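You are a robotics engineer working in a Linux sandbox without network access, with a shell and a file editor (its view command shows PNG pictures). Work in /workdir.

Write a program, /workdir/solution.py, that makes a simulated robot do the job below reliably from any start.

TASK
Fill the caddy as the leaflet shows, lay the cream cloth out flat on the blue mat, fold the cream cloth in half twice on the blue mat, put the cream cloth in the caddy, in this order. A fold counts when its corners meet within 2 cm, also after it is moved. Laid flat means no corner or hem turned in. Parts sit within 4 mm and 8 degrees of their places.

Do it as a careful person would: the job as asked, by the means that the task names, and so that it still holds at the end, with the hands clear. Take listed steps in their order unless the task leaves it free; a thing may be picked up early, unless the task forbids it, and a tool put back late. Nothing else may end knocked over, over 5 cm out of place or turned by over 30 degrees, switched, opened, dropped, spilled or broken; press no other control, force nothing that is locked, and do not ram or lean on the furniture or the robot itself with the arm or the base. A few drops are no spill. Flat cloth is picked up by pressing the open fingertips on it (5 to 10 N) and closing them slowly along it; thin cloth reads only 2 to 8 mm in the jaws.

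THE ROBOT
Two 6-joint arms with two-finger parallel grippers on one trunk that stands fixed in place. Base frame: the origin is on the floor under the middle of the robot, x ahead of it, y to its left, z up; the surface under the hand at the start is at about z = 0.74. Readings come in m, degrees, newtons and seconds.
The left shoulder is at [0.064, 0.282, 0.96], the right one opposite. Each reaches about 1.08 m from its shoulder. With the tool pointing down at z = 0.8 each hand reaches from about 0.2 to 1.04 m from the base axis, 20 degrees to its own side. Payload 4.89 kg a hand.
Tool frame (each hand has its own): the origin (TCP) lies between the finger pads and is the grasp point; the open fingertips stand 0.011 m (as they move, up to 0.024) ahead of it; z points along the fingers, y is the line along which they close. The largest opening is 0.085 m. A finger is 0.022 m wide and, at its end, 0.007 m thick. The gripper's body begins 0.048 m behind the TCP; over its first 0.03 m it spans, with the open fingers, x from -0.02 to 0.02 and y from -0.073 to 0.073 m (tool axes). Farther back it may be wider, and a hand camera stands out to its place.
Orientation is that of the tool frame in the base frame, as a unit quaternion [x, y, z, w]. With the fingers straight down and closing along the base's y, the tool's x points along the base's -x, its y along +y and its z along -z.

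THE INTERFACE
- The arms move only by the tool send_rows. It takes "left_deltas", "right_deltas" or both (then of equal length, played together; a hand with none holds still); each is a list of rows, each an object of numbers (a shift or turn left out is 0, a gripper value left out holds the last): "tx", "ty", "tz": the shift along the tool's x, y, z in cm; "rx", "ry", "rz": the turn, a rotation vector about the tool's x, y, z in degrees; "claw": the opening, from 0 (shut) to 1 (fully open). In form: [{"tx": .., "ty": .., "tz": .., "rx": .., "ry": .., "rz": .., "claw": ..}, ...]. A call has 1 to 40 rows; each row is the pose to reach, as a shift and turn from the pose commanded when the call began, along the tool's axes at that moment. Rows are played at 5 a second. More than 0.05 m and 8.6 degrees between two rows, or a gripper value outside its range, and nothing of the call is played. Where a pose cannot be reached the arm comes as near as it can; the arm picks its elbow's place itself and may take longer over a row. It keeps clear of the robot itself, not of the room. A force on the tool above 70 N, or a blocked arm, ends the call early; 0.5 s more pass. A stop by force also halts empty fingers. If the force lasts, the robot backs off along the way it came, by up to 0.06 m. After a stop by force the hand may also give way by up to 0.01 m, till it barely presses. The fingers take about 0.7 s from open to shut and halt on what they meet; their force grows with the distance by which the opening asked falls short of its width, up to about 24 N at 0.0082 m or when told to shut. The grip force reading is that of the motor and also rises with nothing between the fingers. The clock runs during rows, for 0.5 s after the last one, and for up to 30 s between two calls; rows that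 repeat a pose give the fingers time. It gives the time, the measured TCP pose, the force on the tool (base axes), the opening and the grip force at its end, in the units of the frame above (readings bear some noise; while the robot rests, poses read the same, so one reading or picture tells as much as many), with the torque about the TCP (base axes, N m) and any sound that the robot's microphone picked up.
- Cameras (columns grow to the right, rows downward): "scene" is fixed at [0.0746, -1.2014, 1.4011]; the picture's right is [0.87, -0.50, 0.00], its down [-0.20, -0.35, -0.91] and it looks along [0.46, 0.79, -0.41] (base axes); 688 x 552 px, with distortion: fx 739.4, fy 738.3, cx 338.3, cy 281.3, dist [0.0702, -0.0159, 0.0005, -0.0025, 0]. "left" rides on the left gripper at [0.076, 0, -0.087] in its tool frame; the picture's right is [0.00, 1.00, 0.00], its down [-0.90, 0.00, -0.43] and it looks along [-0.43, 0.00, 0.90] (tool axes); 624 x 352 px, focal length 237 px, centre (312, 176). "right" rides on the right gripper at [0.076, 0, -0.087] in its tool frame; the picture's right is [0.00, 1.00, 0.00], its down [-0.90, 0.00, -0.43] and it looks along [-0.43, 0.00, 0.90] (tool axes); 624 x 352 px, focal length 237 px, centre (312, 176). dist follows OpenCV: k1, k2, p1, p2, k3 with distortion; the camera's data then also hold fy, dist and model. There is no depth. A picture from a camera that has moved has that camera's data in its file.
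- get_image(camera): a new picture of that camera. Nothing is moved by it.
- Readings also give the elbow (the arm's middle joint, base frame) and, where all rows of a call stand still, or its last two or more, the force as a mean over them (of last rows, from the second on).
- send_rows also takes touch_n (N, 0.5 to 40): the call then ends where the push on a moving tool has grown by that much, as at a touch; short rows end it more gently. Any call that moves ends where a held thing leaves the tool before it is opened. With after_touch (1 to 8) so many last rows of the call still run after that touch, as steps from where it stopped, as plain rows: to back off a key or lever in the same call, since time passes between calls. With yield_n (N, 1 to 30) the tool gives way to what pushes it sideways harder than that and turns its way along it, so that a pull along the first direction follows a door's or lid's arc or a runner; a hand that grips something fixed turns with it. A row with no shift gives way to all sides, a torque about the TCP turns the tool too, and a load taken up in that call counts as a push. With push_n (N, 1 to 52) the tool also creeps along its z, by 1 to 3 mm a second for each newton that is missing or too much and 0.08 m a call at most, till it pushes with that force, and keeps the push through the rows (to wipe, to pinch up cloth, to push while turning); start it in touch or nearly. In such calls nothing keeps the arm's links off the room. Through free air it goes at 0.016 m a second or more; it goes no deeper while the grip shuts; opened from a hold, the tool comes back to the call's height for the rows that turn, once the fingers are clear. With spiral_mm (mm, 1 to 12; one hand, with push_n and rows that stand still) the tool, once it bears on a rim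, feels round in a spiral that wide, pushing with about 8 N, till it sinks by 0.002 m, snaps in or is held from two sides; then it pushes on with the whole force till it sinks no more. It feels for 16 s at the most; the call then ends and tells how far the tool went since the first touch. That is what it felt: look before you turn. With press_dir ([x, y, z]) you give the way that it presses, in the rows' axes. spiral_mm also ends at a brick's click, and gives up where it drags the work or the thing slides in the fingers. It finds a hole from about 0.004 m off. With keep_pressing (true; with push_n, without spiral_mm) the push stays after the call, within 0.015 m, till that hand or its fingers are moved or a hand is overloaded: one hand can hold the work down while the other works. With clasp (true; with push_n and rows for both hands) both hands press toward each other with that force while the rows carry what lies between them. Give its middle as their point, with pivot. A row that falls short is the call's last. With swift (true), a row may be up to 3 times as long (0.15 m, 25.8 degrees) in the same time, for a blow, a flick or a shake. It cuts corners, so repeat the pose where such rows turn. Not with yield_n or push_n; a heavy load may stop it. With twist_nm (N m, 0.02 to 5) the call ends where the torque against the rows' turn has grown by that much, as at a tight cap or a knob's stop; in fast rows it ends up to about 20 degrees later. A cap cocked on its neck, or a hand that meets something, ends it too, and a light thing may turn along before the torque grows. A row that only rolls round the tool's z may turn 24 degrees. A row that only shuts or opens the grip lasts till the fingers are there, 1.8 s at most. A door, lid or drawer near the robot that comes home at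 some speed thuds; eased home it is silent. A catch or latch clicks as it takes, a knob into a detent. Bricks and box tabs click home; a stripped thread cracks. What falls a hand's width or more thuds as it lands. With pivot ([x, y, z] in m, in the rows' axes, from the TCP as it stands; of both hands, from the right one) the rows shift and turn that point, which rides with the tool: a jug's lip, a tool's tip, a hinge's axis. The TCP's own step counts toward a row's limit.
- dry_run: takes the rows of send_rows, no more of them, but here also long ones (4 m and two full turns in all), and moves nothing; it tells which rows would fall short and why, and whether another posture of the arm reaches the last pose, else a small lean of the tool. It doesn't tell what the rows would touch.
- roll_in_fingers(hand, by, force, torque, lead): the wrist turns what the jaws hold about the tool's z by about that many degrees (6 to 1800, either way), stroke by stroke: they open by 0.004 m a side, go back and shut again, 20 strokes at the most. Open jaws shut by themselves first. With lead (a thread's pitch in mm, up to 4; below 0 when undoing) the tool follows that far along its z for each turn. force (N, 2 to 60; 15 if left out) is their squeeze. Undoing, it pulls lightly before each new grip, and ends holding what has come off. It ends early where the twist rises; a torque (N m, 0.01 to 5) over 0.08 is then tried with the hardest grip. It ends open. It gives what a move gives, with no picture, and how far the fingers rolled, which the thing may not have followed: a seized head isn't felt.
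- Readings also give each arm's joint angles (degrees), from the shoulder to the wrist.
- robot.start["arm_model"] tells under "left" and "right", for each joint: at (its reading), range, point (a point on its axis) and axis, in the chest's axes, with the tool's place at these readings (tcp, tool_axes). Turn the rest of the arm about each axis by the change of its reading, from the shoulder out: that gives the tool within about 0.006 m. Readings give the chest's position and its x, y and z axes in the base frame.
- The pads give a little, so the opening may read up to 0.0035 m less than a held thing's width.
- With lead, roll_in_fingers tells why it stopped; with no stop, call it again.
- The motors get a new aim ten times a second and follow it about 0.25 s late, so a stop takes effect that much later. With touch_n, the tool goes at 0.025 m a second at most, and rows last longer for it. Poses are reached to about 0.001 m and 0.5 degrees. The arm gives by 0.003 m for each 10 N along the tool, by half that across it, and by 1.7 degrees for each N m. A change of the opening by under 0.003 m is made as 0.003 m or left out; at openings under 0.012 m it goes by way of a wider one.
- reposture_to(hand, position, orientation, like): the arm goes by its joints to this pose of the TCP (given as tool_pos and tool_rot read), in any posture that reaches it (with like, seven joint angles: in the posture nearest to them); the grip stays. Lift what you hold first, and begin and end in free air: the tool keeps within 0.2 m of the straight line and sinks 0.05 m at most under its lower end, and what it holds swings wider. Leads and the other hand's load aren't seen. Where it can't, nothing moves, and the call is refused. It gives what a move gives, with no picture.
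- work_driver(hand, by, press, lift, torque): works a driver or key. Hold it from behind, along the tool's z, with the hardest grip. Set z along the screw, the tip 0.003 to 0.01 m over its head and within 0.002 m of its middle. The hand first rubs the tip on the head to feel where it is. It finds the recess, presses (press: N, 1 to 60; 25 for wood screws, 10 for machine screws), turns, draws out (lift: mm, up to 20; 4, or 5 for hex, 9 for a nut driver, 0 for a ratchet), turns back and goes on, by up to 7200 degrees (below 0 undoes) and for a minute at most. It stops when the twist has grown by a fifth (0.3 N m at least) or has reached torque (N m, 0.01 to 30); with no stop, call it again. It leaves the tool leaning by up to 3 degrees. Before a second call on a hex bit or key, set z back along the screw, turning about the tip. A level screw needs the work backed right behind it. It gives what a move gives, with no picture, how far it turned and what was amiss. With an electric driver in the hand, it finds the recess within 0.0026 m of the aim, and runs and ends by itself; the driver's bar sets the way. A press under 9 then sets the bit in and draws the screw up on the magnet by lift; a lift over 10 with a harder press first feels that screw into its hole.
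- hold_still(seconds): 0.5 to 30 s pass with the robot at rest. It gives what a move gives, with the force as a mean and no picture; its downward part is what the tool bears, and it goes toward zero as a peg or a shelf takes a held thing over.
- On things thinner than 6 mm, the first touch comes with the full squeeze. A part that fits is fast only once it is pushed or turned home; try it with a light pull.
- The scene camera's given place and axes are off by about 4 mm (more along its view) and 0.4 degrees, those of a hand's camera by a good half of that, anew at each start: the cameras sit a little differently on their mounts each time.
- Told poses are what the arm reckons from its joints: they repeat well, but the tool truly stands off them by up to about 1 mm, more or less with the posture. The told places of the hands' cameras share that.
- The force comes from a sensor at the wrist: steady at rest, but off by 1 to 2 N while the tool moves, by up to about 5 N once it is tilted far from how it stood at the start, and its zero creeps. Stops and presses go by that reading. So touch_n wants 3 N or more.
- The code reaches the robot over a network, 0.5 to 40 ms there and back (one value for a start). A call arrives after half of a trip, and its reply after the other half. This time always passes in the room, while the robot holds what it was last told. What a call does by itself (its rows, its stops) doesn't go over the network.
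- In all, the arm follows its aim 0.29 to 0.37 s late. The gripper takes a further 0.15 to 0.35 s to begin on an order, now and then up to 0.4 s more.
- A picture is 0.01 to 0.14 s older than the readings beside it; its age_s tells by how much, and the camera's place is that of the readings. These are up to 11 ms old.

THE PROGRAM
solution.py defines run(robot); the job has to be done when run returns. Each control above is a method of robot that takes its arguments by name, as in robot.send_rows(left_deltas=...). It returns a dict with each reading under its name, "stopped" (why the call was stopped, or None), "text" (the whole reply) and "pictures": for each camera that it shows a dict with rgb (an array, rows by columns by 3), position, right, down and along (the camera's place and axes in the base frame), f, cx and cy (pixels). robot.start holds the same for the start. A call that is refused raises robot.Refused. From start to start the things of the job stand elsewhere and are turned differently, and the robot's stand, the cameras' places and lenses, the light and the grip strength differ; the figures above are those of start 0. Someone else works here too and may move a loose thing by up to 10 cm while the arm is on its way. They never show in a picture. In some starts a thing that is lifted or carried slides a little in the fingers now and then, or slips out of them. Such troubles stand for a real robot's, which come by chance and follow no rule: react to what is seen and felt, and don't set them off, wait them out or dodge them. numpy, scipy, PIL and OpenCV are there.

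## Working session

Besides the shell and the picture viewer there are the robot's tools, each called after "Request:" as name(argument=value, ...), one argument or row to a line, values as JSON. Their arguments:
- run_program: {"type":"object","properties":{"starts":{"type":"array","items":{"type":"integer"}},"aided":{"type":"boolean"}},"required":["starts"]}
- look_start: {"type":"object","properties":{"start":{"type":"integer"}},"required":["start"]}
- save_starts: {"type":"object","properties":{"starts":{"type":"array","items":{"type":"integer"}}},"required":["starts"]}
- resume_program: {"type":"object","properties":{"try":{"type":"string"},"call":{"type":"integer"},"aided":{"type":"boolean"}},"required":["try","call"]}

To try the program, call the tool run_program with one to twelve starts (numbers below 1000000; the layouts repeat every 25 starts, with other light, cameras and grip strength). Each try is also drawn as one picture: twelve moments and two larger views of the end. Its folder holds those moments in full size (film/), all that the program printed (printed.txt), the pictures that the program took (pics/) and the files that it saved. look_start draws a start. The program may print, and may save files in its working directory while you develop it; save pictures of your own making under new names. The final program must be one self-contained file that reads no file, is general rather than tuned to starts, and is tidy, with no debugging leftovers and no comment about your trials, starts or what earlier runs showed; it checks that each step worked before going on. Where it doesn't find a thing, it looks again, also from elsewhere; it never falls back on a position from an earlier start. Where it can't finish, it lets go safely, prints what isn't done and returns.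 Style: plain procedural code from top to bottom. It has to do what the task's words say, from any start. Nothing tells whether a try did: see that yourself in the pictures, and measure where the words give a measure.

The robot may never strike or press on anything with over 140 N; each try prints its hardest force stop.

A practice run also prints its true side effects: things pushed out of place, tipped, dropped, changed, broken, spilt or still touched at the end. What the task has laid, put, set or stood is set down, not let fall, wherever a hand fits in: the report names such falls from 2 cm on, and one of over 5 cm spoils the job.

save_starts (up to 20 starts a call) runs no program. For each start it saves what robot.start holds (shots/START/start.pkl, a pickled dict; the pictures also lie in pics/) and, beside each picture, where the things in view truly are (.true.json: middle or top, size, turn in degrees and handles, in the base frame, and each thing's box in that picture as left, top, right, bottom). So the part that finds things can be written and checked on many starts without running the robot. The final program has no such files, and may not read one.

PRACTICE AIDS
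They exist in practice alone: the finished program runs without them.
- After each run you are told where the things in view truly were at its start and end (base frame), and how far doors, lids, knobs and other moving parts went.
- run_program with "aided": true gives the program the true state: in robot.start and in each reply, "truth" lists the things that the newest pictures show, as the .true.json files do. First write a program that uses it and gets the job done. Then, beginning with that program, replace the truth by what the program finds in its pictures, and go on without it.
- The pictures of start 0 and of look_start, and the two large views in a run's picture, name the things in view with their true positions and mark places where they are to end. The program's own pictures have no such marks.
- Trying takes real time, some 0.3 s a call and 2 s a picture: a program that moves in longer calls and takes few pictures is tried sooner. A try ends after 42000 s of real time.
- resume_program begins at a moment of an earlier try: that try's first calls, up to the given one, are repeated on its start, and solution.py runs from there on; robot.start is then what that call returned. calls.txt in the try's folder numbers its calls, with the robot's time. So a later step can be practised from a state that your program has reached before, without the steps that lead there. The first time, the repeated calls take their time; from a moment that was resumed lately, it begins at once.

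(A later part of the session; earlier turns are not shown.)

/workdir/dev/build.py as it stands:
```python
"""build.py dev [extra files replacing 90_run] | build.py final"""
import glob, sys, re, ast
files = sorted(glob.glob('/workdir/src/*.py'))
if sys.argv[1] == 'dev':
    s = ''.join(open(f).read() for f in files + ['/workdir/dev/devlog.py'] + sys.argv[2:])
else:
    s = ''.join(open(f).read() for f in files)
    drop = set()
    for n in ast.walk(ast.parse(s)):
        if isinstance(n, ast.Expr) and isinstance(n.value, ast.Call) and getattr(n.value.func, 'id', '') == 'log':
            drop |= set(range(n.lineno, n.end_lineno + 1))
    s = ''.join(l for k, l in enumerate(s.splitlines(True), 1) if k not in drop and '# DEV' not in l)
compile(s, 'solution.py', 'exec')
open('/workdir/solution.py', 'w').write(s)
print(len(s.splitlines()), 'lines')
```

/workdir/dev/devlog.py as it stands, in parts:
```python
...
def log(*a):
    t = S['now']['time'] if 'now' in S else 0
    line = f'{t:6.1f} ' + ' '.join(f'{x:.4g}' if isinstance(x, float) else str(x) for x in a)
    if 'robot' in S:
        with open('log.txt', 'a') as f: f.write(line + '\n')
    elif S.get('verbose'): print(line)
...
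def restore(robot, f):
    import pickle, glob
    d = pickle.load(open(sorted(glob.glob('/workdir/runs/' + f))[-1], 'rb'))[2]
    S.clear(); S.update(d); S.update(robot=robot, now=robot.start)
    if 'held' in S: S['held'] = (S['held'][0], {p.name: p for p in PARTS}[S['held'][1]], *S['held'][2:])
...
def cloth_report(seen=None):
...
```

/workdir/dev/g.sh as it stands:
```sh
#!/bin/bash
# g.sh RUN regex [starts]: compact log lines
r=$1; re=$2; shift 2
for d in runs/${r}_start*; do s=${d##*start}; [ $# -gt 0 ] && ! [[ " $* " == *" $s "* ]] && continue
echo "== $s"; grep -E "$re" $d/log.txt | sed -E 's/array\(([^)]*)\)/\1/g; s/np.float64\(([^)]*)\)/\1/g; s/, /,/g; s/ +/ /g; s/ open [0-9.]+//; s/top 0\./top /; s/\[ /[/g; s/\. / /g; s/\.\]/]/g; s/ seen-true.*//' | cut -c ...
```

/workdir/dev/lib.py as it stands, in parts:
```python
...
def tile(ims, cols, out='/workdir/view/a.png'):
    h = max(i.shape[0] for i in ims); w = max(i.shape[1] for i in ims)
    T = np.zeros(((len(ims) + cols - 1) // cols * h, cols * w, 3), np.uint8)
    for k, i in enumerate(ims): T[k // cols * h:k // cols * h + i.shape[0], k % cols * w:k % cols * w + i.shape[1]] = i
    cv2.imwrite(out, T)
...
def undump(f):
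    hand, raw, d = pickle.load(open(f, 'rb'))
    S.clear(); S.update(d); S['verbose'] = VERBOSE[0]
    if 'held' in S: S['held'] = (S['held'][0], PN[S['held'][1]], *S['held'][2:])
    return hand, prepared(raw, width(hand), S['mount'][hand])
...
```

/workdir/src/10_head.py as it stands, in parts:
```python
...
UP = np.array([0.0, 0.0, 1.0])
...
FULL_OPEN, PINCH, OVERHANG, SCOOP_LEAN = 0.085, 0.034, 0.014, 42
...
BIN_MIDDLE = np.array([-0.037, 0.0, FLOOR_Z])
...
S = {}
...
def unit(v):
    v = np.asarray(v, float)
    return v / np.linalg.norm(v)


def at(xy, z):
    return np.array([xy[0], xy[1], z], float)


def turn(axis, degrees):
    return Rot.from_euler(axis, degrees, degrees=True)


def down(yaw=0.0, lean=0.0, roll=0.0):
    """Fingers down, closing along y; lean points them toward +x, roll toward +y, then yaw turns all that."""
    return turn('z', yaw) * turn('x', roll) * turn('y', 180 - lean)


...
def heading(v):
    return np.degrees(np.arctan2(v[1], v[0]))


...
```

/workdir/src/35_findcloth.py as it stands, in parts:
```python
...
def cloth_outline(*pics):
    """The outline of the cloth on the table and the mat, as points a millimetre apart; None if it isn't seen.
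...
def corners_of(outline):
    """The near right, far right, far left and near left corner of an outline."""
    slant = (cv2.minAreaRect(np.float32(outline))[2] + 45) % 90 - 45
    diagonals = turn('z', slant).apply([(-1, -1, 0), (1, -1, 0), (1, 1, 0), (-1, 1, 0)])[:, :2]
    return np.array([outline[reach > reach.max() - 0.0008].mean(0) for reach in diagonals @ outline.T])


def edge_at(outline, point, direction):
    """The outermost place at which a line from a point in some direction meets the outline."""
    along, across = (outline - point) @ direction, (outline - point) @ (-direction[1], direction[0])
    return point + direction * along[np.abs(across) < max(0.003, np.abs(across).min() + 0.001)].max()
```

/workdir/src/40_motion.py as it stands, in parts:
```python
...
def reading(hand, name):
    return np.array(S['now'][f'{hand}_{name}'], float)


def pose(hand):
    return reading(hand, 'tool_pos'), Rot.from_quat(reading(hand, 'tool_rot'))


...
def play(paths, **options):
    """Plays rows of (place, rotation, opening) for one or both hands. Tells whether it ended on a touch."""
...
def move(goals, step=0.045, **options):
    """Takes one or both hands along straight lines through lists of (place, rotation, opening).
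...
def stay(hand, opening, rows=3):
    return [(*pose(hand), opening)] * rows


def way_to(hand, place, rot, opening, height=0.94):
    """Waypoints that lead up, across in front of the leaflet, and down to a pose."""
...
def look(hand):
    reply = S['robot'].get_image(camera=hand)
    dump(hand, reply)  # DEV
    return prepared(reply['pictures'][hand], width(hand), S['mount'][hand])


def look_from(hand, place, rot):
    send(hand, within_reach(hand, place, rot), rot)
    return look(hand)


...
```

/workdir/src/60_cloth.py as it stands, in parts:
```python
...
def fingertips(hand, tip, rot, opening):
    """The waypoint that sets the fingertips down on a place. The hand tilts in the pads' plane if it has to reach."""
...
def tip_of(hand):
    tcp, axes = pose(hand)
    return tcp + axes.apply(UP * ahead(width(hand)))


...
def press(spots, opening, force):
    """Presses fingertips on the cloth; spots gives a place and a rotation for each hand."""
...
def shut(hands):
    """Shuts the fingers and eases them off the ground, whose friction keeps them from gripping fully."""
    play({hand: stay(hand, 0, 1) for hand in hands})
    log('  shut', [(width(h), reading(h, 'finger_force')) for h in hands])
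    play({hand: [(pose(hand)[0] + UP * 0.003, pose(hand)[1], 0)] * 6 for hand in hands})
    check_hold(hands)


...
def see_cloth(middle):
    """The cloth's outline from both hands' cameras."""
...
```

```bash
cd /workdir
cp src/60_cloth.py dev/60_cloth_v4.py
for s in 22 9 4; do echo == $s; grep -n "STEP stow" -B3 runs/055_start$s/log.txt | cut -c1-220; t=$(grep "STEP stow" runs/055_start$s/log.txt | awk '{print $1}'); grep -n "$t" runs/055_start$s/calls.txt | cut -c1-150; done; cat dev/lib.py dev/t22.py; ls runs/055_start9/*.pkl | sed -n '17,21p'
```

```text
== 22
29- 129.1   cloth 0.02428 at [42, 24, 3] [[-3, 3, 1], [7, -1, -2], [-2, 1, -2], [-3, -2, 2]] top 0.762 SPREAD 11
30- 129.1   size [149.8789 176.063 ] 0.92
31- 129.1   sides [164.7741 136.1323 168.     145.8098]
32: 129.1 STEP stow
68:68 129.1 s send_rows
69:69 129.1 s get_image
== 9
29- 124.1   cloth 0.02376 at [45, 23, 3] [[-1, 4, 1], [6, -2, -1], [-4, -1, -2], [0, -2, 2]] top 0.761 SPREAD 10
30- 124.1   size [148.6131 172.856 ] 0.9248
31- 124.1   sides [161.6308 137.5736 165.5008 143.7515]
32: 124.1 STEP stow
68:68 124.1 s send_rows
69:69 124.1 s get_image
== 4
30- 129.3   cloth 0.02452 at [41, -10, 3] [[-4, 2, 1], [9, -2, -2], [-2, 2, -2], [-2, -2, 2]] top 0.768 SPREAD 14
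31- 129.3   size [151.5507 176.5303] 0.9165
32- 129.3   sides [160.7249 138.9766 159.0283 144.3468]
33: 129.3 STEP stow
69:69 129.3 s send_rows
70:70 129.3 s get_image
import glob, json, sys, re, os
for _f in sorted(glob.glob('/workdir/src/[0-8]*.py')) + ['/workdir/dev/devlog.py']:
    exec(compile(open(_f).read(), _f, 'exec'))
np.set_printoptions(precision=4, suppress=True, linewidth=170)
def load(f, w=0.085, mount=np.zeros(6)):
    j = json.load(open(f.replace('.png', '.json')))
    j['rgb'] = cv2.imread(f)[..., ::-1].copy()
    p = prepared(j, w, mount); p['file'] = f
    return p
def draw(p, outline, place, rot, im=None, k=2, col=(0, 255, 0)):
    if im is None:
        im = cv2.resize((p['rgb'][..., ::-1] * (0.6 + 0.4 * p['clear'][..., None])).astype(np.uint8), None, fx=k, fy=k, interpolation=cv2.INTER_CUBIC)
    if outline is not None:
        for u in project(p, place + outline(p, place, rot).mean(1) @ rot.as_matrix().T):
            u = np.round((u + 0.5) * k - 0.5).astype(int)
            if 0 <= u[0] < im.shape[1] and 0 <= u[1] < im.shape[0]: im[u[1], u[0]] = col
    return im
def tile(ims, cols, out='/workdir/view/a.png'):
    h = max(i.shape[0] for i in ims); w = max(i.shape[1] for i in ims)
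    T = np.zeros(((len(ims) + cols - 1) // cols * h, cols * w, 3), np.uint8)
    for k, i in enumerate(ims): T[k // cols * h:k // cols * h + i.shape[0], k % cols * w:k % cols * w + i.shape[1]] = i
    cv2.imwrite(out, T)
import pickle
PN = {p.name: p for p in PARTS}
def undump(f):
    hand, raw, d = pickle.load(open(f, 'rb'))
    S.clear(); S.update(d); S['verbose'] = VERBOSE[0]
    if 'held' in S: S['held'] = (S['held'][0], PN[S['held'][1]], *S['held'][2:])
    return hand, prepared(raw, width(hand), S['mount'][hand])
VERBOSE = [False]
exec(open('/workdir/dev/lib.py').read())
ims=[]
for pat in sys.argv[2:]:
    for f in sorted(glob.glob('/workdir/runs/'+pat)):
        hand,p=undump(f); ims.append(p['rgb'][...,::-1].astype(np.uint8).copy()); cv2.putText(ims[-1],f.split('/')[-2][4:]+' '+f.split('/')[-1][:4]+' '+hand,(5,15),0,.5,(0,255,0))
tile(ims,int(sys.argv[1]))
runs/055_start9/d017_second_fold.pkl
runs/055_start9/d018_see_cloth.pkl
runs/055_start9/d019_see_cloth.pkl
runs/055_start9/d020_turn_to_edge.pkl
runs/055_start9/d021_turn_to_edge.pkl
```

```bash
cd /workdir; python3 dev/t22.py 2 '055_start22/d01[89]*' '055_start4/d01[89]*'; sed -n 66,72p runs/055_start22/calls.txt; sed -n 68,72p runs/055_start4/calls.txt
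```

```text
66 122.9 s send_rows
67 125.4 s send_rows
68 129.1 s send_rows
69 129.1 s get_image
70 129.2 s get_image
71 130.9 s send_rows
72 131.9 s send_rows
68 125.4 s send_rows
69 129.3 s send_rows
70 129.3 s get_image
71 129.4 s get_image
72 131.2 s send_rows
```

View /workdir/view/a.png

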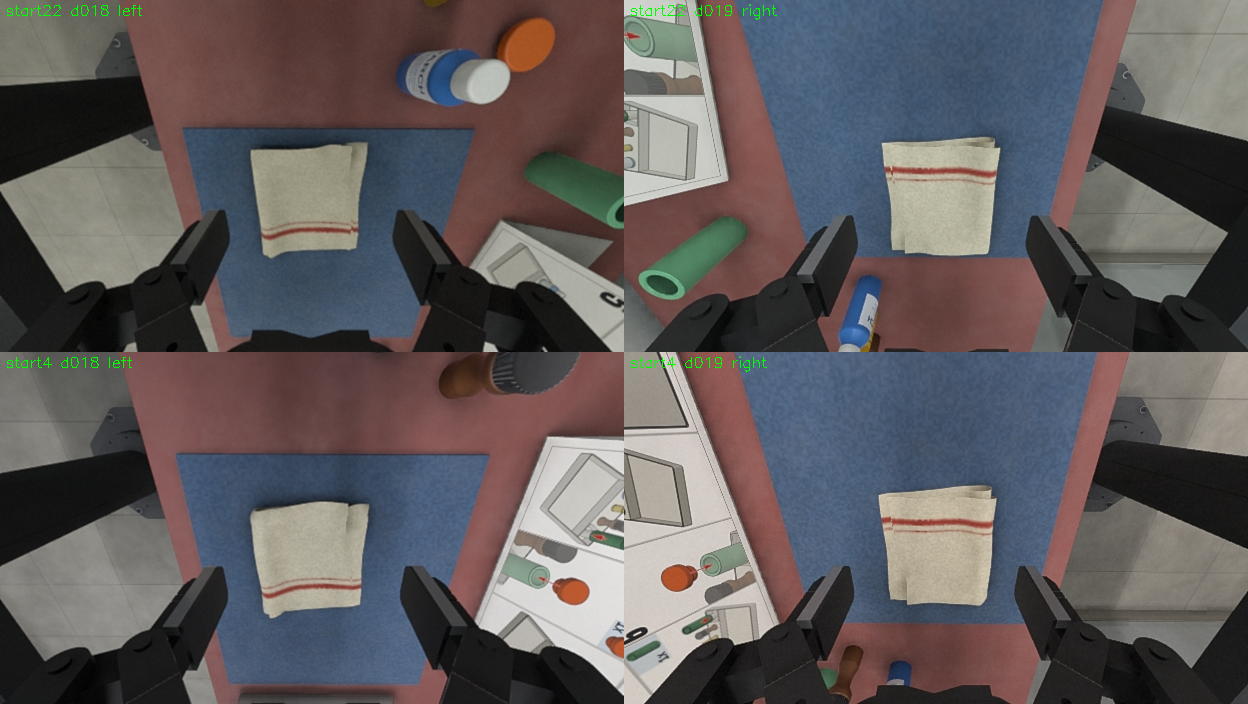

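```bash
cd /workdir; cat > dev/p1.py <<'E'

def nudge(outline, angle, radius, slide, offset=0.0):
    corners = corners_of(outline)
    middle = corners.mean(0)

def run(robot):
    n = int(os.getcwd().split('start')[-1])
    restore(robot, f'055_start{n}/d019*')
    outline = cloth_outline(look('left'), look('right'))
    corners = corners_of(outline)
    log('start', cloth_report(), corners - S['mat'][:2])
    middle = corners.mean(0)
    ends = [edge_at(outline, middle + (dx + 0.01, 0), np.array([0, 1.0])) for dx in (-0.046, 0.046)]
    yaw = heading(ends[1] - ends[0])
    spot = np.mean(ends, 0) + (0, 0.011 + 0.006)
    move({'left': way_to('left', np.array([0.56, spot[1] + 0.38, 0.98]), down(), FULL_OPEN)})
    press({'right': (spot, down(90 + yaw))}, FULL_OPEN, 3)
    look('right')
    log('pressed', reading('right', 'contact_force'), reading('right', 'torque'), tip_of('right'))
    tcp, axes = pose('right')
    tcp = tcp + (0, -0.006, 0)
    pivot = at(middle - (0.10, 0), tcp[2])
    for a0 in (0, 30, 60):
        z = pose('right')[0][2]
        move({'right': [(at(pivot + turn('z', -a).apply(tcp - pivot), z), turn('z', -a) * axes, None) for a in range(a0, a0 + 31, 3)]}, step=0.012, push_n=2.5)
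        look('right')
        log('arc', a0 + 30, reading('right', 'contact_force'), reading('right', 'torque'), tip_of('right'), cloth_report())
    move({'right': [(pose('right')[0] + (0.01, 0, 0.01), None, None), (pose('right')[0] + (0.01, 0, 0.06), None, None)]})
    outline = see_cloth((S['edge'] + 0.1, pivot[1] - 0.1))
    log('end', corners_of(outline) - S['mat'][:2])
E
python3 dev/build.py dev dev/p1.py
```

```text
1532 lines
```

Request:
resume_program(
  try="055_start22",
  call=70,
  aided=true,
)

```text
start 22: the program ran to its end; ended at 155 s after 19 calls; force stops 0; side effects: none; picture: runs/056_start22/film.png
truly, at the start (base frame, m): blue starch bottle middle [0.719, 0.116, 0.803], turned -119.0 degrees; yellow stain stick middle [0.725, 0.19, 0.786], turned -103.0 degrees; round clothes brush middle [0.732, 0.266, 0.793], turned 7.0 degrees; green lint roll middle [0.911, 0.003, 0.79], turned 108.0 degrees; orange stopper middle [0.818, 0.143, 0.752], turned -146.0 degrees; cream cloth middle [0.53, 0.192, 0.74], its own corners [[0.394, 0.366, 0.717], [0.391, 0.026, 0.73], [0.669, 0.022, 0.745], [0.664, 0.364, 0.741]], 100% lying open; blue mat top [0.625, -0.155, 0.744], turned -90.0 degrees; caddy top [0.573, -0.525, 0.744], turned -90.0 degrees; caddy middle [0.61, -0.525, 0.772], turned -90.0 degrees
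truly, at the end (base frame, m): blue starch bottle middle [0.719, 0.116, 0.803], turned -119.0 degrees; yellow stain stick middle [0.725, 0.19, 0.786], turned -103.0 degrees; round clothes brush middle [0.732, 0.266, 0.793], turned 7.0 degrees; green lint roll middle [0.911, 0.003, 0.79], turned 108.0 degrees; orange stopper middle [0.818, 0.143, 0.752], turned -146.0 degrees; cream cloth middle [0.549, -0.18, 0.749], its own corners [[0.533, -0.284, 0.749], [0.54, -0.279, 0.748], [0.545, -0.289, 0.745], [0.545, -0.277, 0.745]], 27% lying open; blue mat top [0.625, -0.155, 0.744], turned -90.0 degrees; caddy top [0.573, -0.525, 0.744], turned -90.0 degrees; caddy middle [0.61, -0.525, 0.772], turned -90.0 degrees; leaflet middle [0.933, -0.306, 0.873], turned -102.0 degrees
```

```bash
cd /workdir; cat runs/056_start22/log.txt | cut -c1-260; python3 dev/t22.py 3 '056_start22/d02[2-7]*'
```

```text
 129.2 start at [42, 24, 3] [[-3, 3, 1], [7, -1, -2], [-2, 1, -2], [-3, -2, 2]] top 0.762 SPREAD 11 [[-0.0875  0.0175]
 [ 0.0485  0.0235]
 [ 0.0485  0.1915]
 [-0.097   0.182 ]]
 140.3 pressed [-1.4 -0.5  4. ] [-0.05 -0.07 -0.01] [0.6133 0.0507 0.7439]
 143.3 arc 30 [-1.   2.9  3.2] [-0.06 -0.01 -0.04] [ 0.6467 -0.0226  0.744 ] at [28, -21, 3] [[-2, 3, 1], [6, -4, -2], [-1, 5, -2], [-4, -4, 2]] top 0.773 SPREAD 11
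 146.3 arc 60 [0.2 2.5 3.5] [ 0.01 -0.07 -0.02] [ 0.6416 -0.0995  0.744 ] at [-1, -81, 3] [[-2, 3, 1], [6, -5, -2], [1, 6, -2], [-6, -3, 2]] top 0.776 SPREAD 13
 149.3 arc 90 [1.4 1.2 2.3] [ 0.05 -0.04 -0.04] [ 0.599  -0.1612  0.7442] at [-84, -127, 3] [[-1, 3, 1], [4, -7, -2], [4, 5, -2], [-7, -2, 2]] top 0.777 SPREAD 14
 154.9   cloth 0.02309 at [-84, -127, 3] [[-1, 3, 1], [4, -7, -2], [4, 5, -2], [-8, -2, 2]] top 0.772 SPREAD 14
 154.9 end [[-0.183  -0.031 ]
 [-0.08   -0.133 ]
 [ 0.025  -0.0275]
 [-0.061   0.076 ]]
```

View /workdir/view/a.png

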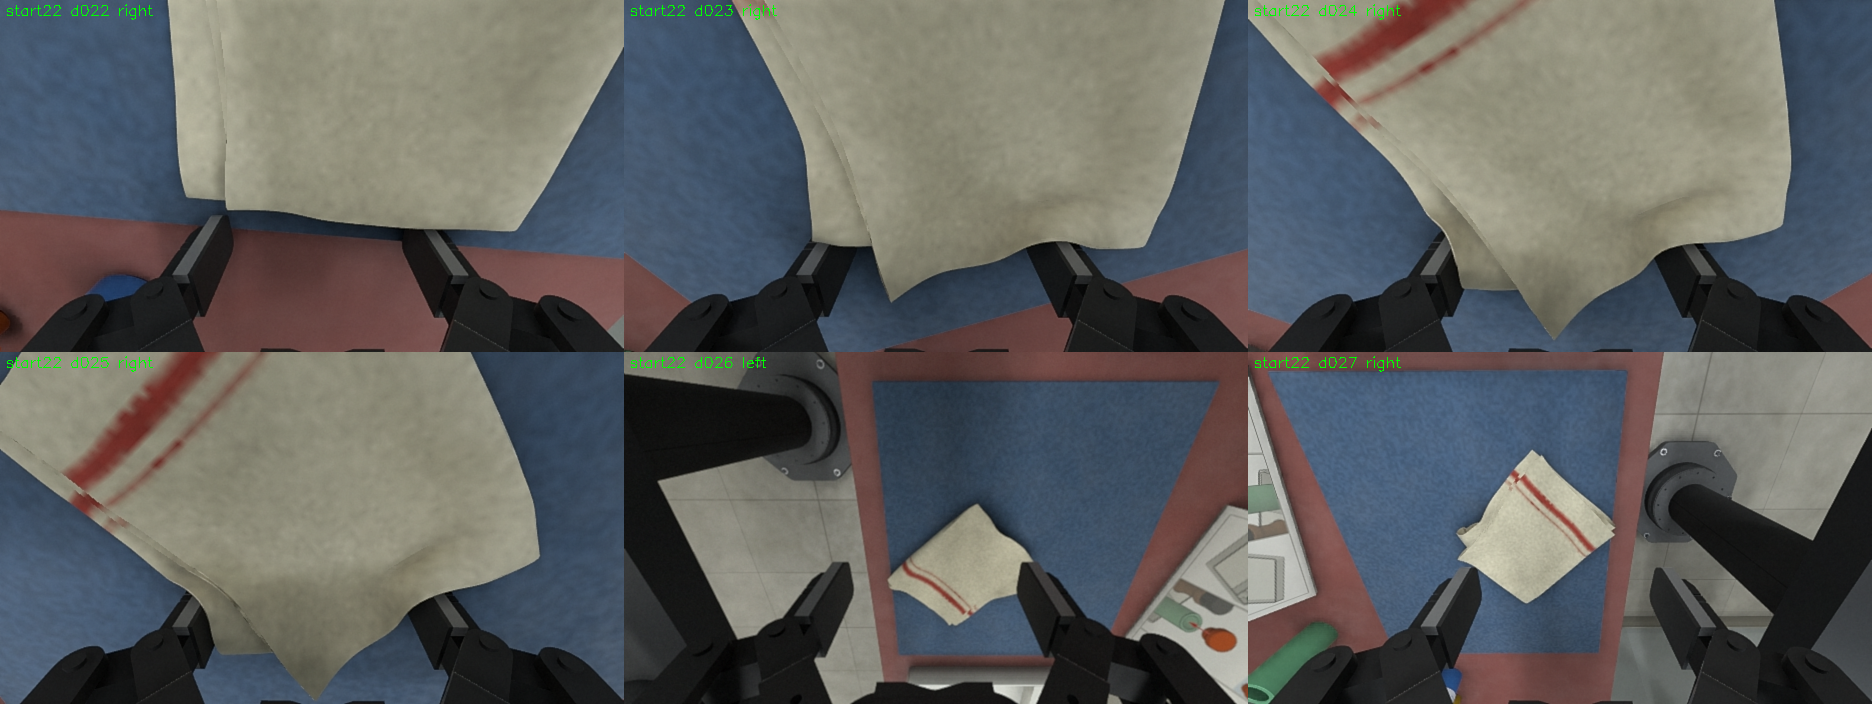

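```bash
cd /workdir
cat > dev/p1.py <<'E'

def shove(outline, way, offset, angle, travel, lean):
    middle = corners_of(outline).mean(0)
    across = np.array([-way[1], way[0]])
    ends = [edge_at(outline, middle + across * (offset + side * 0.046), -way) for side in (-1, 1)]
    yaw = heading(ends[1] - ends[0]) - 90
    way = turn('z', yaw).apply((1, 0, 0))
    flip = yaw < -100 or yaw > 100
    rot = down((yaw + 180) % 360 if flip else yaw, lean if flip else -lean)
    spot = np.mean(ends, 0) - way[:2] * (0.011 + 0.010)
    press({'right': (spot, rot)}, FULL_OPEN, 3)
    look('right')
    log('pressed', yaw, reading('right', 'contact_force'), reading('right', 'torque'), tip_of('right'))
    tcp, axes = pose('right')
    tcp = tcp + way * 0.014
    shares = np.linspace(0, 1, 21)
    steps = np.array([turn('z', angle * s).apply(way) for s in shares]) * travel / 20
    middles = at(middle, tcp[2]) + np.cumsum(steps, 0) - (steps + steps[0]) / 2
    rows = [(m + turn('z', angle * s).apply(tcp - middles[0]), turn('z', angle * s) * axes, None) for m, s in zip(middles, shares)]
    for part in (rows[:11], rows[11:]):
        z = pose('right')[0][2]
        move({'right': [(at(p, z), r, o) for p, r, o in part]}, step=0.012, push_n=2.5)
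        look('right')
        log('arc', reading('right', 'contact_force'), reading('right', 'torque'), tip_of('right'), cloth_report())
    back = -turn('z', angle).apply(way)
    move({'right': [(pose('right')[0] + back * 0.025 + UP * z, None, None) for z in (0.008, 0.06)]})
    outline = see_cloth(middles[-1][:2])
    c = corners_of(outline)
    log('end', middles[-1][:2] - S['mat'][:2], c.mean(0) - S['mat'][:2], [round(heading(c[k] - c[k - 1])) for k in range(4)])
    move({'left': way_to('left', np.array([0.56, c[:, 1].max() + 0.38, 0.98]), down(), FULL_OPEN)})
    return outline

def run(robot):
    n = int(os.getcwd().split('start')[-1])
    restore(robot, f'055_start{n}/d019*')
    outline = cloth_outline(look('left'), look('right'))
    corners = corners_of(outline)
    log('start', cloth_report(), corners - S['mat'][:2])
    move({'left': way_to('left', np.array([0.56, corners[:, 1].max() + 0.38, 0.98]), down(), FULL_OPEN)})
    outline = shove(outline, np.array([1.0, 0]), 0.02, -90, 0.085 * np.pi / 2, 25)
    c = corners_of(outline)
    outline = shove(outline, np.array([-1.0, 0]), -0.015, 0, c[:, 0].min() - S['edge'] + 0.01, 15)
E
python3 dev/build.py dev dev/p1.py
```

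```text
1544 lines
```

Request:
resume_program(
  try="055_start22",
  call=70,
  aided=true,
)

```text
start 22: the program ran to its end; ended at 186 s after 35 calls; force stops 0; side effects: none; picture: runs/057_start22/film.png
truly, at the start (base frame, m): blue starch bottle middle [0.719, 0.116, 0.803], turned -119.0 degrees; yellow stain stick middle [0.725, 0.19, 0.786], turned -103.0 degrees; round clothes brush middle [0.732, 0.266, 0.793], turned 7.0 degrees; green lint roll middle [0.911, 0.003, 0.79], turned 108.0 degrees; orange stopper middle [0.818, 0.143, 0.752], turned -146.0 degrees; cream cloth middle [0.53, 0.192, 0.74], its own corners [[0.394, 0.366, 0.717], [0.391, 0.026, 0.73], [0.669, 0.022, 0.745], [0.664, 0.364, 0.741]], 100% lying open; blue mat top [0.625, -0.155, 0.744], turned -90.0 degrees; caddy top [0.573, -0.525, 0.744], turned -90.0 degrees; caddy middle [0.61, -0.525, 0.772], turned -90.0 degrees
truly, at the end (base frame, m): blue starch bottle middle [0.719, 0.116, 0.803], turned -119.0 degrees; yellow stain stick middle [0.725, 0.19, 0.786], turned -103.0 degrees; round clothes brush middle [0.732, 0.266, 0.793], turned 7.0 degrees; green lint roll middle [0.911, 0.003, 0.79], turned 108.0 degrees; orange stopper middle [0.818, 0.143, 0.752], turned -146.0 degrees; cream cloth middle [0.556, -0.136, 0.755], its own corners [[0.514, -0.21, 0.748], [0.524, -0.209, 0.748], [0.527, -0.222, 0.745], [0.529, -0.212, 0.745]], 15% lying open; blue mat top [0.625, -0.155, 0.744], turned -90.0 degrees; caddy top [0.573, -0.525, 0.744], turned -90.0 degrees; caddy middle [0.61, -0.525, 0.772], turned -90.0 degrees; leaflet middle [0.933, -0.306, 0.873], turned -102.0 degrees
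```

```bash
cd /workdir; cat runs/057_start22/log.txt | cut -c1-220; cat > dev/t22.py <<'E'
exec(open('/workdir/dev/lib.py').read())
ims=[]
k=float(os.environ.get('K',0.75))
for pat in sys.argv[2:]:
    for f in sorted(glob.glob('/workdir/runs/'+pat)):
        hand,p=undump(f); ims.append(cv2.resize(p['rgb'][...,::-1].astype(np.uint8).copy(),None,fx=k,fy=k,interpolation=cv2.INTER_AREA)); cv2.putText(ims[-1],f.split('/')[-2][4:]+' '+f.split('/')[-1][:4]+' '+hand,(5,15),0,.5,(0,255,0))
tile(ims,int(sys.argv[1]))
E
python3 dev/t22.py 4 '057_start22/d02[2346789]*' '057_start22/d031*'
```

```text
 129.2 start at [42, 24, 3] [[-3, 3, 1], [7, -1, -2], [-2, 1, -2], [-3, -2, 2]] top 0.762 SPREAD 11 [[-0.0875  0.0175]
 [ 0.0485  0.0235]
 [ 0.0485  0.1915]
 [-0.0975  0.1815]]
 141.5 pressed 1.868 [ 1.7 -1.2  4.1] [ 0.11 -0.13 -0.07] [ 0.5046 -0.0319  0.7488]
 144.7 arc [-17.1   0.   20. ] [-0.28  0.35 -0.37] [0.6107 0.0009 0.7485] at [28, -11, 3] [[-1, 4, 1], [4, -6, -2], [-1, 2, -2], [-4, -1, 2]] top 0.77 SPREAD 12
 147.7 arc [-12.    9.4  17.9] [ 0.07  0.59 -0.33] [ 0.7124 -0.0449  0.7485] at [-1, -37, 3] [[2, 4, 1], [-1, -8, -2], [1, 2, -2], [-4, 3, 2]] top 0.769 SPREAD 12
 148.9   SETTLED stopped in row 3 (right hand): the held thing left the tool; the commanded pose is now the measured one [(0.0852, array(0.1))]
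 156.5   cloth 0.02375 at [-2, -37, 3] [[3, 4, 1], [-1, -8, -2], [2, 2, -2], [-3, 3, 2]] top 0.763 SPREAD 12
 156.5 end [0.0657 0.0214] [0.0714 0.0333] [-80, 7, 97, -173]
 168.7 pressed -172.6 [-0.9  0.1  3.9] [-0.06  0.02 -0.03] [ 0.8062 -0.1044  0.7468]
 171.9 arc [10.   1.6 12.8] [ 0.02  0.03 -0.03] [ 0.7    -0.1175  0.7466] at [-26, -54, 2] [[3, 3, 2], [2, -7, -1], [3, 3, -1], [-6, 2, 2]] top 0.786 SPREAD 12
 174.9 arc [ 9.7  1.4 13.6] [-0.01 -0.04 -0.02] [ 0.5966 -0.1312  0.7455] at [-102, -58, 2] [[0, 4, 2], [4, -9, -1], [6, 1, -1], [-9, 3, 1]] top 0.785 SPREAD 18
 176.2   SETTLED stopped in row 3 (right hand): the held thing left the tool; the commanded pose is now the measured one [(0.0852, array(0.1))]
 181.5   cloth 0.01325 at [-101, -58, 2] [[0, 4, 2], [3, -9, -1], [5, 1, -1], [-10, 3, 2]] top 0.785 SPREAD 18
 181.5 end [-0.1247  0.0077] [-0.0706  0.0098] [-74, 20, 90, -175]
```

View /workdir/view/a.png

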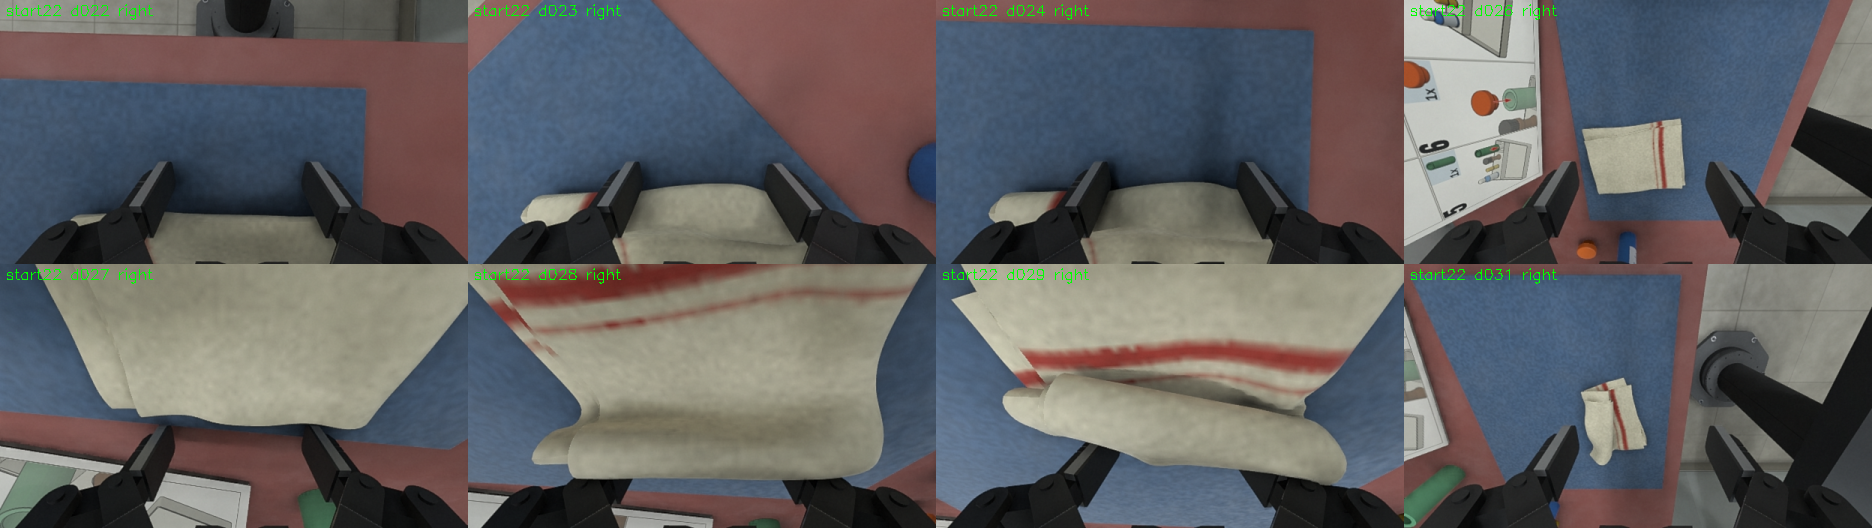

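```bash
cd /workdir
for r in 053 054; do W=125 dev/g.sh $r 'VARIANT|cloth .*SPREAD|gathered|  shut.*|over at|RELEASED|END' | grep -vE 'shut.*\),\(' | sed -E 's/^ ?[0-9.]+ //; s/at \[[^]]*\] //; s/cloth 0.[0-9]+/start/' ; done | head -130
```

```text
== 18
VARIANT 0.004 0.03
== 20
VARIANT 0.004 0.045
start [[-3,6,1],[5,-2,-2],[-2,-3,-2],[-2,1,2]] top 763 SPREAD 12
gathered 0.0044 27.1 [[-3,0,5],[5,0,0],[0,2,-7],[-1,-1,3]] top 771 SPREAD 13
over [[-3,-1,4],[5,1,0],[-1,3,-7],[-1,-2,3]] top 814 SPREAD 12
END [[-1,-1,2],[6,0,-1],[0,7,-2],[-5,-7,-1]] top 772 SPREAD 15
== 22
VARIANT 0.004 0.03
== 29
VARIANT 0.004 0.03
start [[-3,3,1],[6,-2,-2],[0,-2,-2],[-2,0,2]] top 763 SPREAD 11
gathered 0.0084 31.0 [[-4,1,3],[7,-1,1],[-3,0,-7],[-2,0,3]] top 768 SPREAD 13
over [[-3,-1,3],[8,0,1],[-2,1,-7],[-1,-2,2]] top 807 SPREAD 13
END [[-5,-2,3],[7,1,-3],[1,9,-5],[-2,-6,5]] top 779 SPREAD 18
== 3
VARIANT 0.004 0.045
== 34
VARIANT 0.004 0.03
start [[-2,4,0],[7,-2,-2],[-3,-1,-2],[0,-1,2]] top 762 SPREAD 11
gathered 0.0088 9.3 [[-3,1,3],[6,2,2],[-5,-4,-7],[0,1,3]] top 77 SPREAD 15
END true [[-6,-452,7],[4,-450,2],[52,-265,2],[-8,-458,2]] top 785 PAIRS [-10 -2] [-60 -193]
== 4
VARIANT 0.004 0.03
== 43
VARIANT 0.004 0.045
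== 47
VARIANT 0.004 0.045
start [[-4,3,1],[6,-1,-2],[-1,0,-2],[-3,-2,2]] top 763 SPREAD 11
gathered 0.0083 4.2 [[-2,4,5],[5,-2,2],[-1,-2,-6],[0,1,0]] top 771 SPREAD 12
over [[-2,3,4],[5,-1,0],[1,-2,-8],[-2,2,5]] top 813 SPREAD 14
END [[-1,-1,5],[4,1,-4],[1,7,-5],[-3,-8,3]] top 774 SPREAD 17
== 9
VARIANT 0.004 0.045
start [[-2,4,1],[6,-1,-2],[-3,-4,-2],[-1,0,2]] top 764 SPREAD 10
gathered 0.004 43.4 [[-3,-1,7],[5,-2,-5],[-2,4,-6],[0,-2,6]] top 77 SPREAD 14
over [[-2,0,6],[5,-2,-6],[-3,3,-6],[2,-1,5]] top 813 SPREAD 14
END [[-2,2,2],[5,-2,-1],[-2,7,-2],[-3,-6,-1]] top 774 SPREAD 13
== 18
VARIANT 0.06 0 (-0.01,0.008)
== 20
VARIANT 0.05 0 (0,0)
== 22
VARIANT 0.06 -20 (0,0)
start [[-1,2,0],[5,-2,-2],[-2,2,-2],[0,-3,2]] top 761 SPREAD 8
shut [(0.0065,8.3)]
shut [(0.006,7.)]
shut [(0.0043,29.)]
gathered [[-2,-1,5],[4,1,1],[-1,1,-6],[-2,-2,1]] top 775 SPREAD 11
over [[-2,-1,4],[4,0,0],[-1,2,-6],[-1,-2,1]] top 814 SPREAD 10
RELEASED [[0,-2,5],[2,1,-2],[2,7,-3],[-2,-7,-1]] top 775 SPREAD 15
END [[1,-2,3],[1,4,-3],[-1,7,-3],[0,-10,2]] top 77 SPREAD 18
== 28
VARIANT 0.05 0 (-0.01,0.008)
== 29
VARIANT 0.06 0 (-0.01,0.008)
start [[-1,5,1],[6,1,-2],[-6,-7,-2],[0,2,2]] top 762 SPREAD 14
shut [(0.0053,19.9)]
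gathered [[2,1,6],[5,-1,-3],[-4,-1,-14],[-1,0,10]] top 779 SPREAD 24
over [[1,-1,9],[8,0,-1],[-6,5,-18],[-3,-4,12]] top 819 SPREAD 31
RELEASED [[1,-4,5],[7,-3,-1],[-7,16,-5],[-1,-10,1]] top 775 SPREAD 27
END [[0,-4,5],[4,-2,-5],[-10,12,-5],[5,-8,6]] top 769 SPREAD 27
== 3
VARIANT 0.05 0 (-0.01,0.008)
== 34
VARIANT 0.06 0 (0,0)
start [[-2,4,1],[6,-2,-2],[-3,0,-2],[-1,-1,2]] top 762 SPREAD 10
shut [(0.0096,29.1)]
gathered [[-6,-1,3],[6,0,1],[-4,2,-5],[3,-2,2]] top 774 SPREAD 12
RELEASED true [[-6,-450,4],[6,-445,2],[45,-285,3],[2,-463,2]] top 781 PAIRS [-12 -5] [-43 -178]
END true [[-5,-452,2],[5,-452,2],[45,-285,3],[2,-468,2]] top 781 PAIRS [-10 0] [-43 -183]
== 4
VARIANT 0.06 0 (0,0)
start [[-3,4,2],[6,-1,-2],[2,-2,-3],[-5,0,2]] top 763 SPREAD 12
shut [(0.0072,20.7)]
gathered [[-4,2,2],[5,-1,0],[3,-1,-6],[-6,2,3]] top 773 SPREAD 13
over [[-4,1,2],[5,-2,0],[3,-1,-6],[-5,0,4]] top 814 SPREAD 13
RELEASED [[-3,0,3],[5,-1,0],[0,1,-10],[-3,-1,6]] top 777 SPREAD 16
END [[-1,0,1],[6,2,-2],[-4,3,-3],[-1,-4,5]] top 771 SPREAD 12
== 43
VARIANT 0.05 -20 (0,0)
== 45
VARIANT 0.06 -20 (0,0)
start [[-4,2,1],[8,-1,-2],[-1,1,-2],[-3,-1,2]] top 764 SPREAD 13
shut [(0.0084,12.8)]
shut [(0.0045,39.8)]
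gathered [[-3,1,2],[7,-3,1],[-3,2,-3],[-2,-1,-1]] top 775 SPREAD 12
over [[-3,1,2],[7,-3,1],[-2,3,-3],[-2,0,-1]] top 817 SPREAD 12
RELEASED [[-1,4,8],[6,-2,4],[-3,0,-12],[-3,-2,0]] top 776 SPREAD 20
END [[-7,-3,2],[6,-3,-4],[-1,5,-8],[2,1,9]] top 771 SPREAD 18
== 47
VARIANT 0.05 0 (0,0)
start [[-2,3,1],[6,-1,-2],[-2,0,-2],[-2,-3,2]] top 762 SPREAD 9
shut [(0.0076,14.2)]
shut [(0.0036,31.8)]
gathered [[-8,7,6],[7,-6,-7],[0,0,-11],[2,-2,12]] top 778 SPREAD 24
over [[-8,6,7],[7,-5,-7],[-2,1,-12],[3,-3,11]] top 815 SPREAD 24
RELEASED [[-7,2,7],[8,0,-6],[-5,6,-11],[3,-7,8]] top 772 SPREAD 24
END [[-5,1,4],[8,0,-3],[-6,8,-3],[4,-9,1]] top 771 SPREAD 20
== 9
VARIANT 0.05 -20 (0,0)
start [[-3,4,0],[7,-1,-2],[-2,-1,-2],[-3,-1,2]] top 764 SPREAD 11
shut [(0.0084,42.9)]
gathered [[1,12,7],[1,-6,-5],[-5,-10,-15],[4,3,14]] top 775 SPREAD 33
RELEASED true [[-8,-451,25],[1,-453,2],[56,-289,3],[-7,-461,26]] top 784 PAIRS [-9 2] [-63 -172]
END true [[-9,-455,16],[-2,-454,2],[56,-289,3],[-9,-465,18]] top 784 PAIRS [-7 -1] [-65 -176]
```

```bash
cd /workdir
W=125 dev/g.sh 055 'VARIANT|cloth .*SPREAD|gathered' | sed -E 's/^ ?[0-9.]+ //; s/at \[[^]]*\] //; s/cloth 0.[0-9]+/start/' | awk '/==/{n=0} {n++; if(n<=4) print}' | paste - - - - | cut -c1-200
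cat > dev/p2.py <<'E'

def stow(outline):
    gap = S['V1']
    corners = corners_of(outline)
    middle = corners.mean(0)
    along = unit(corners[3] - corners[0])
    inward = np.array([along[1], -along[0]])
    edge = edge_at(outline, middle + along * S['V2'], -inward)
    yaw = heading(inward)
    move({'left': way_to('left', np.array([0.56, corners[:, 1].max() + 0.38, 0.98]), down(), FULL_OPEN)})
    press({'right': (edge + inward * (gap / 2 - 0.006), turn('z', yaw) * turn('y', -3) * down(-90))}, gap, 7)
    look('right')
    tcp, axes = pose('right')
    play({'right': [(tcp + at(inward, 0) * (gap - opening) / 2, axes, opening)
                    for opening in np.r_[np.linspace(gap, 0.014, 6)[1:], 0.014, 0.014]]}, push_n=7)
    look('right')
    log('  pushed', cloth_report())
    play({'right': stay('right', 0.014, 3)}, push_n=2.5)
    shut(['right'])
    look('right')
    log('  gathered', cloth_report())
    place, rot = S['caddy']
    bin_middle = place + rot.apply(BIN_MIDDLE)
    bin_yaw = heading(rot.apply((0, 1, 0)))
    grip = tip_of('right')

    def held_at(tip, yaw, lean=0.0, opening=0.0):
        return fingertips('right', tip, turn('z', yaw) * turn('y', -lean) * down(-90), opening)

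    def over_bin(y, z, lean=0.0, opening=0.0):
        return held_at(at(bin_middle + rot.apply((-S['V2'], y, 0)), z), bin_yaw, lean, opening)

    tow = np.array([0.10, 0, 0])
    axle = grip + turn('z', yaw).apply(tow)
    radius = axle[0] - bin_middle[0] + S['V2']
    way = []
    for angle in np.linspace(yaw, bin_yaw, 10)[1:]:
        a, a0 = np.radians([angle, yaw])
        tip = axle + radius * np.array([np.sin(a0) - np.sin(a), np.cos(a) - np.cos(a0), 0]) - turn('z', angle).apply(tow)
        way.append(held_at(at(tip, 0.757), angle, 20))
    move({'right': way}, step=0.015)
    look('right'); S['robot'].get_image(camera='scene')
    log('  turned', tip_of('right') - bin_middle, cloth_report())
    move({'right': [over_bin(0.16, S['V3'], 20), over_bin(0.10, S['V3'], 20)]}, step=0.015)
    look('right'); S['robot'].get_image(camera='scene')
    log('  wall', cloth_report())
    move({'right': [over_bin(0.03, 0.78, 20), over_bin(-0.03, 0.76, 20), over_bin(-0.065, 0.753, 20)]}, step=0.015)
    look('right'); S['robot'].get_image(camera='scene')
    log('  laid', cloth_report())
    move({'right': [over_bin(-0.065, 0.753, 20, 0.016)] * 3 + [over_bin(-0.075, z, 20, 0.02) for z in (0.78, 0.82)]}, step=0.015)
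    look_from('right', bin_middle + (0.02, 0, 0.17), down(0, -20))
    log('  END', cloth_report())

def run(robot):
    n = int(os.getcwd().split('start')[-1])
    restore(robot, f'055_start{n}/d019*')
    S['V1'], S['V2'], S['V3'] = VARIANT
    outline = cloth_outline(look('left'), look('right'))
    log('start', VARIANT, cloth_report())
    stow(outline)
E
echo "VARIANT=(0.045,0.0,0.80)" > dev/v.py; python3 dev/build.py dev dev/p2.py dev/v.py
```

```text
== 18	VARIANT 0.04 0.04 0	== 20	VARIANT 0.04 0.04 1
start [[-4,4,1],[8,-1,-1],[1,-3,-2],[-3,-1,2]] top 764 SPREAD 13	gathered [[-1,6,1],[8,-2,-1],[-1,-5,-2],[-5,-1,2]] top 768 SPREAD 13	== 22	VARIANT 0.06 0.04 0
start [[-3,3,1],[7,-1,-2],[-2,1,-2],[-3,-2,2]] top 762 SPREAD 11	gathered [[2,5,2],[10,-2,-2],[-3,1,-2],[-8,-5,1]] top 776 SPREAD 18	== 29	VARIANT 0.04 0.06 0
start [[-4,4,1],[5,-1,-2],[-1,-2,-2],[-2,-2,2]] top 763 SPREAD 10	gathered [[-1,6,1],[6,-1,-2],[-1,-2,-2],[-6,-1,2]] top 771 SPREAD 13	== 34	VARIANT 0.05 0.06 0
start [[-2,2,1],[6,-2,-2],[-3,4,-2],[-2,-3,2]] top 762 SPREAD 11	gathered [[-4,2,1],[11,-2,-2],[1,6,-2],[-7,-6,2]] top 779 SPREAD 19	== 4	VARIANT 0.05 0.04 0
start [[-4,2,1],[9,-2,-2],[-2,2,-2],[-2,-2,2]] top 768 SPREAD 14	gathered [[-2,3,1],[10,-4,-2],[0,1,-2],[-6,-1,2]] top 776 SPREAD 17	== 43	VARIANT 0.05 0.06 1
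start [[-1,5,0],[9,-3,-3],[-2,-1,-3],[-4,0,4]] top 763 SPREAD 15	gathered [[-2,7,2],[8,-1,-2],[-1,-4,-2],[-6,-4,1]] top 774 SPREAD 15	== 45	VARIANT 0.06 0.06 0
start [[-3,3,1],[7,-2,-2],[-3,-1,-2],[-2,1,2]] top 763 SPREAD 12	gathered [[-4,2,1],[12,0,-2],[0,1,-2],[-7,-4,2]] top 781 SPREAD 20	== 47	VARIANT 0.04 0.06 1
start [[-2,3,0],[5,-2,-2],[-3,1,-2],[-1,-2,2]] top 762 SPREAD 9	gathered [[-1,5,2],[9,-1,-1],[-2,1,-1],[-5,-5,2]] top 77 SPREAD 15	== 54	VARIANT 0.06 0.04 1
start [[-5,2,1],[8,-2,-2],[-1,3,-2],[-3,-3,3]] top 764 SPREAD 14	gathered [[-5,3,1],[9,-1,-2],[2,4,-2],[-5,-5,3]] top 779 SPREAD 15	== 59	VARIANT 0.06 0.06 1
start [[-1,4,1],[6,-2,-2],[-6,-2,-2],[1,0,2]] top 762 SPREAD 12	gathered [[0,5,1],[8,-1,-1],[-3,0,-1],[-4,-3,2]] top 776 SPREAD 13	== 9	VARIANT 0.05 0.04 1
start [[-1,4,1],[6,-2,-1],[-4,-1,-2],[0,-2,2]] top 761 SPREAD 10	gathered [[-6,4,1],[11,1,-2],[2,2,-2],[-6,-6,3]] top 777 SPREAD 19		
1563 lines
```

Request:
resume_program(
  try="055_start22",
  call=70,
  aided=true,
)

```text
start 22: the program ran to its end; ended at 167 s after 26 calls; force stops 0; side effects: none; picture: runs/058_start22/film.png
truly, at the start (base frame, m): blue starch bottle middle [0.719, 0.116, 0.803], turned -119.0 degrees; yellow stain stick middle [0.725, 0.19, 0.786], turned -103.0 degrees; round clothes brush middle [0.732, 0.266, 0.793], turned 7.0 degrees; green lint roll middle [0.911, 0.003, 0.79], turned 108.0 degrees; orange stopper middle [0.818, 0.143, 0.752], turned -146.0 degrees; cream cloth middle [0.53, 0.192, 0.74], its own corners [[0.394, 0.366, 0.717], [0.391, 0.026, 0.73], [0.669, 0.022, 0.745], [0.664, 0.364, 0.741]], 100% lying open; blue mat top [0.625, -0.155, 0.744], turned -90.0 degrees; caddy top [0.573, -0.525, 0.744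], turned -90.0 degrees; caddy middle [0.61, -0.525, 0.772], turned -90.0 degrees
truly, at the end (base frame, m): blue starch bottle middle [0.719, 0.116, 0.803], turned -119.0 degrees; yellow stain stick middle [0.725, 0.19, 0.786], turned -103.0 degrees; round clothes brush middle [0.732, 0.266, 0.793], turned 7.0 degrees; green lint roll middle [0.911, 0.003, 0.79], turned 108.0 degrees; orange stopper middle [0.818, 0.143, 0.752], turned -146.0 degrees; cream cloth middle [0.58, -0.54, 0.749], its own corners [[0.679, -0.519, 0.746], [0.663, -0.487, 0.749], [0.668, -0.471, 0.746], [0.665, -0.478, 0.746]], 28% lying open; blue mat top [0.625, -0.155, 0.744], turned -90.0 degrees; caddy top [0.573, -0.525, 0.744], turned -90.0 degrees; caddy middle [0.61, -0.525, 0.772], turned -90.0 degrees; leaflet middle [0.933, -0.306, 0.873], turned -102.0 degrees
```

```bash
cd /workdir; W=170 dev/g.sh 058 .; python3 dev/t22.py 4 '058_start22/d02[2-9]*'
```

```text
== 22
 129.2 start (0.045,0.0,0.8) at [42,24,3] [[-3,3,1],[7,-1,-2],[-2,1,-2],[-3,-2,2]] top 762 SPREAD 11
 144.6 pushed at [41,24,3] [[-2,4,1],[8,-1,-2],[-1,1,-2],[-6,-3,2]] top 765 SPREAD 15
 147.9 shut [(0.0079,23.6)]
 149.8 hold? [(0.0029,7.9)]
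 149.8 gathered at [40,23,2] [[0,5,2],[10,0,-1],[0,2,-1],[-11,-6,2]] top 785 SPREAD 22
 154.4 turned [0.0047 0.2905 0.0118] at [45,20,2] [[-5,3,3],[-1,18,-1],[-5,7,-1],[10,-27,0]] top 787 SPREAD 46
 158.2 wall at [45,-191,5] [[-5,4,0],[1,19,-4],[-4,9,-4],[9,-30,10]] top 829 SPREAD 52
 161.6 laid at [44,-335,4] [[-5,2,2],[-1,19,-2],[-4,12,-2],[10,-32,0]] top 787 SPREAD 52
 167.5 END at [44,-334,3] [[-6,2,2],[-1,18,-1],[-4,11,-1],[10,-30,-1]] top 771 SPREAD 49
```

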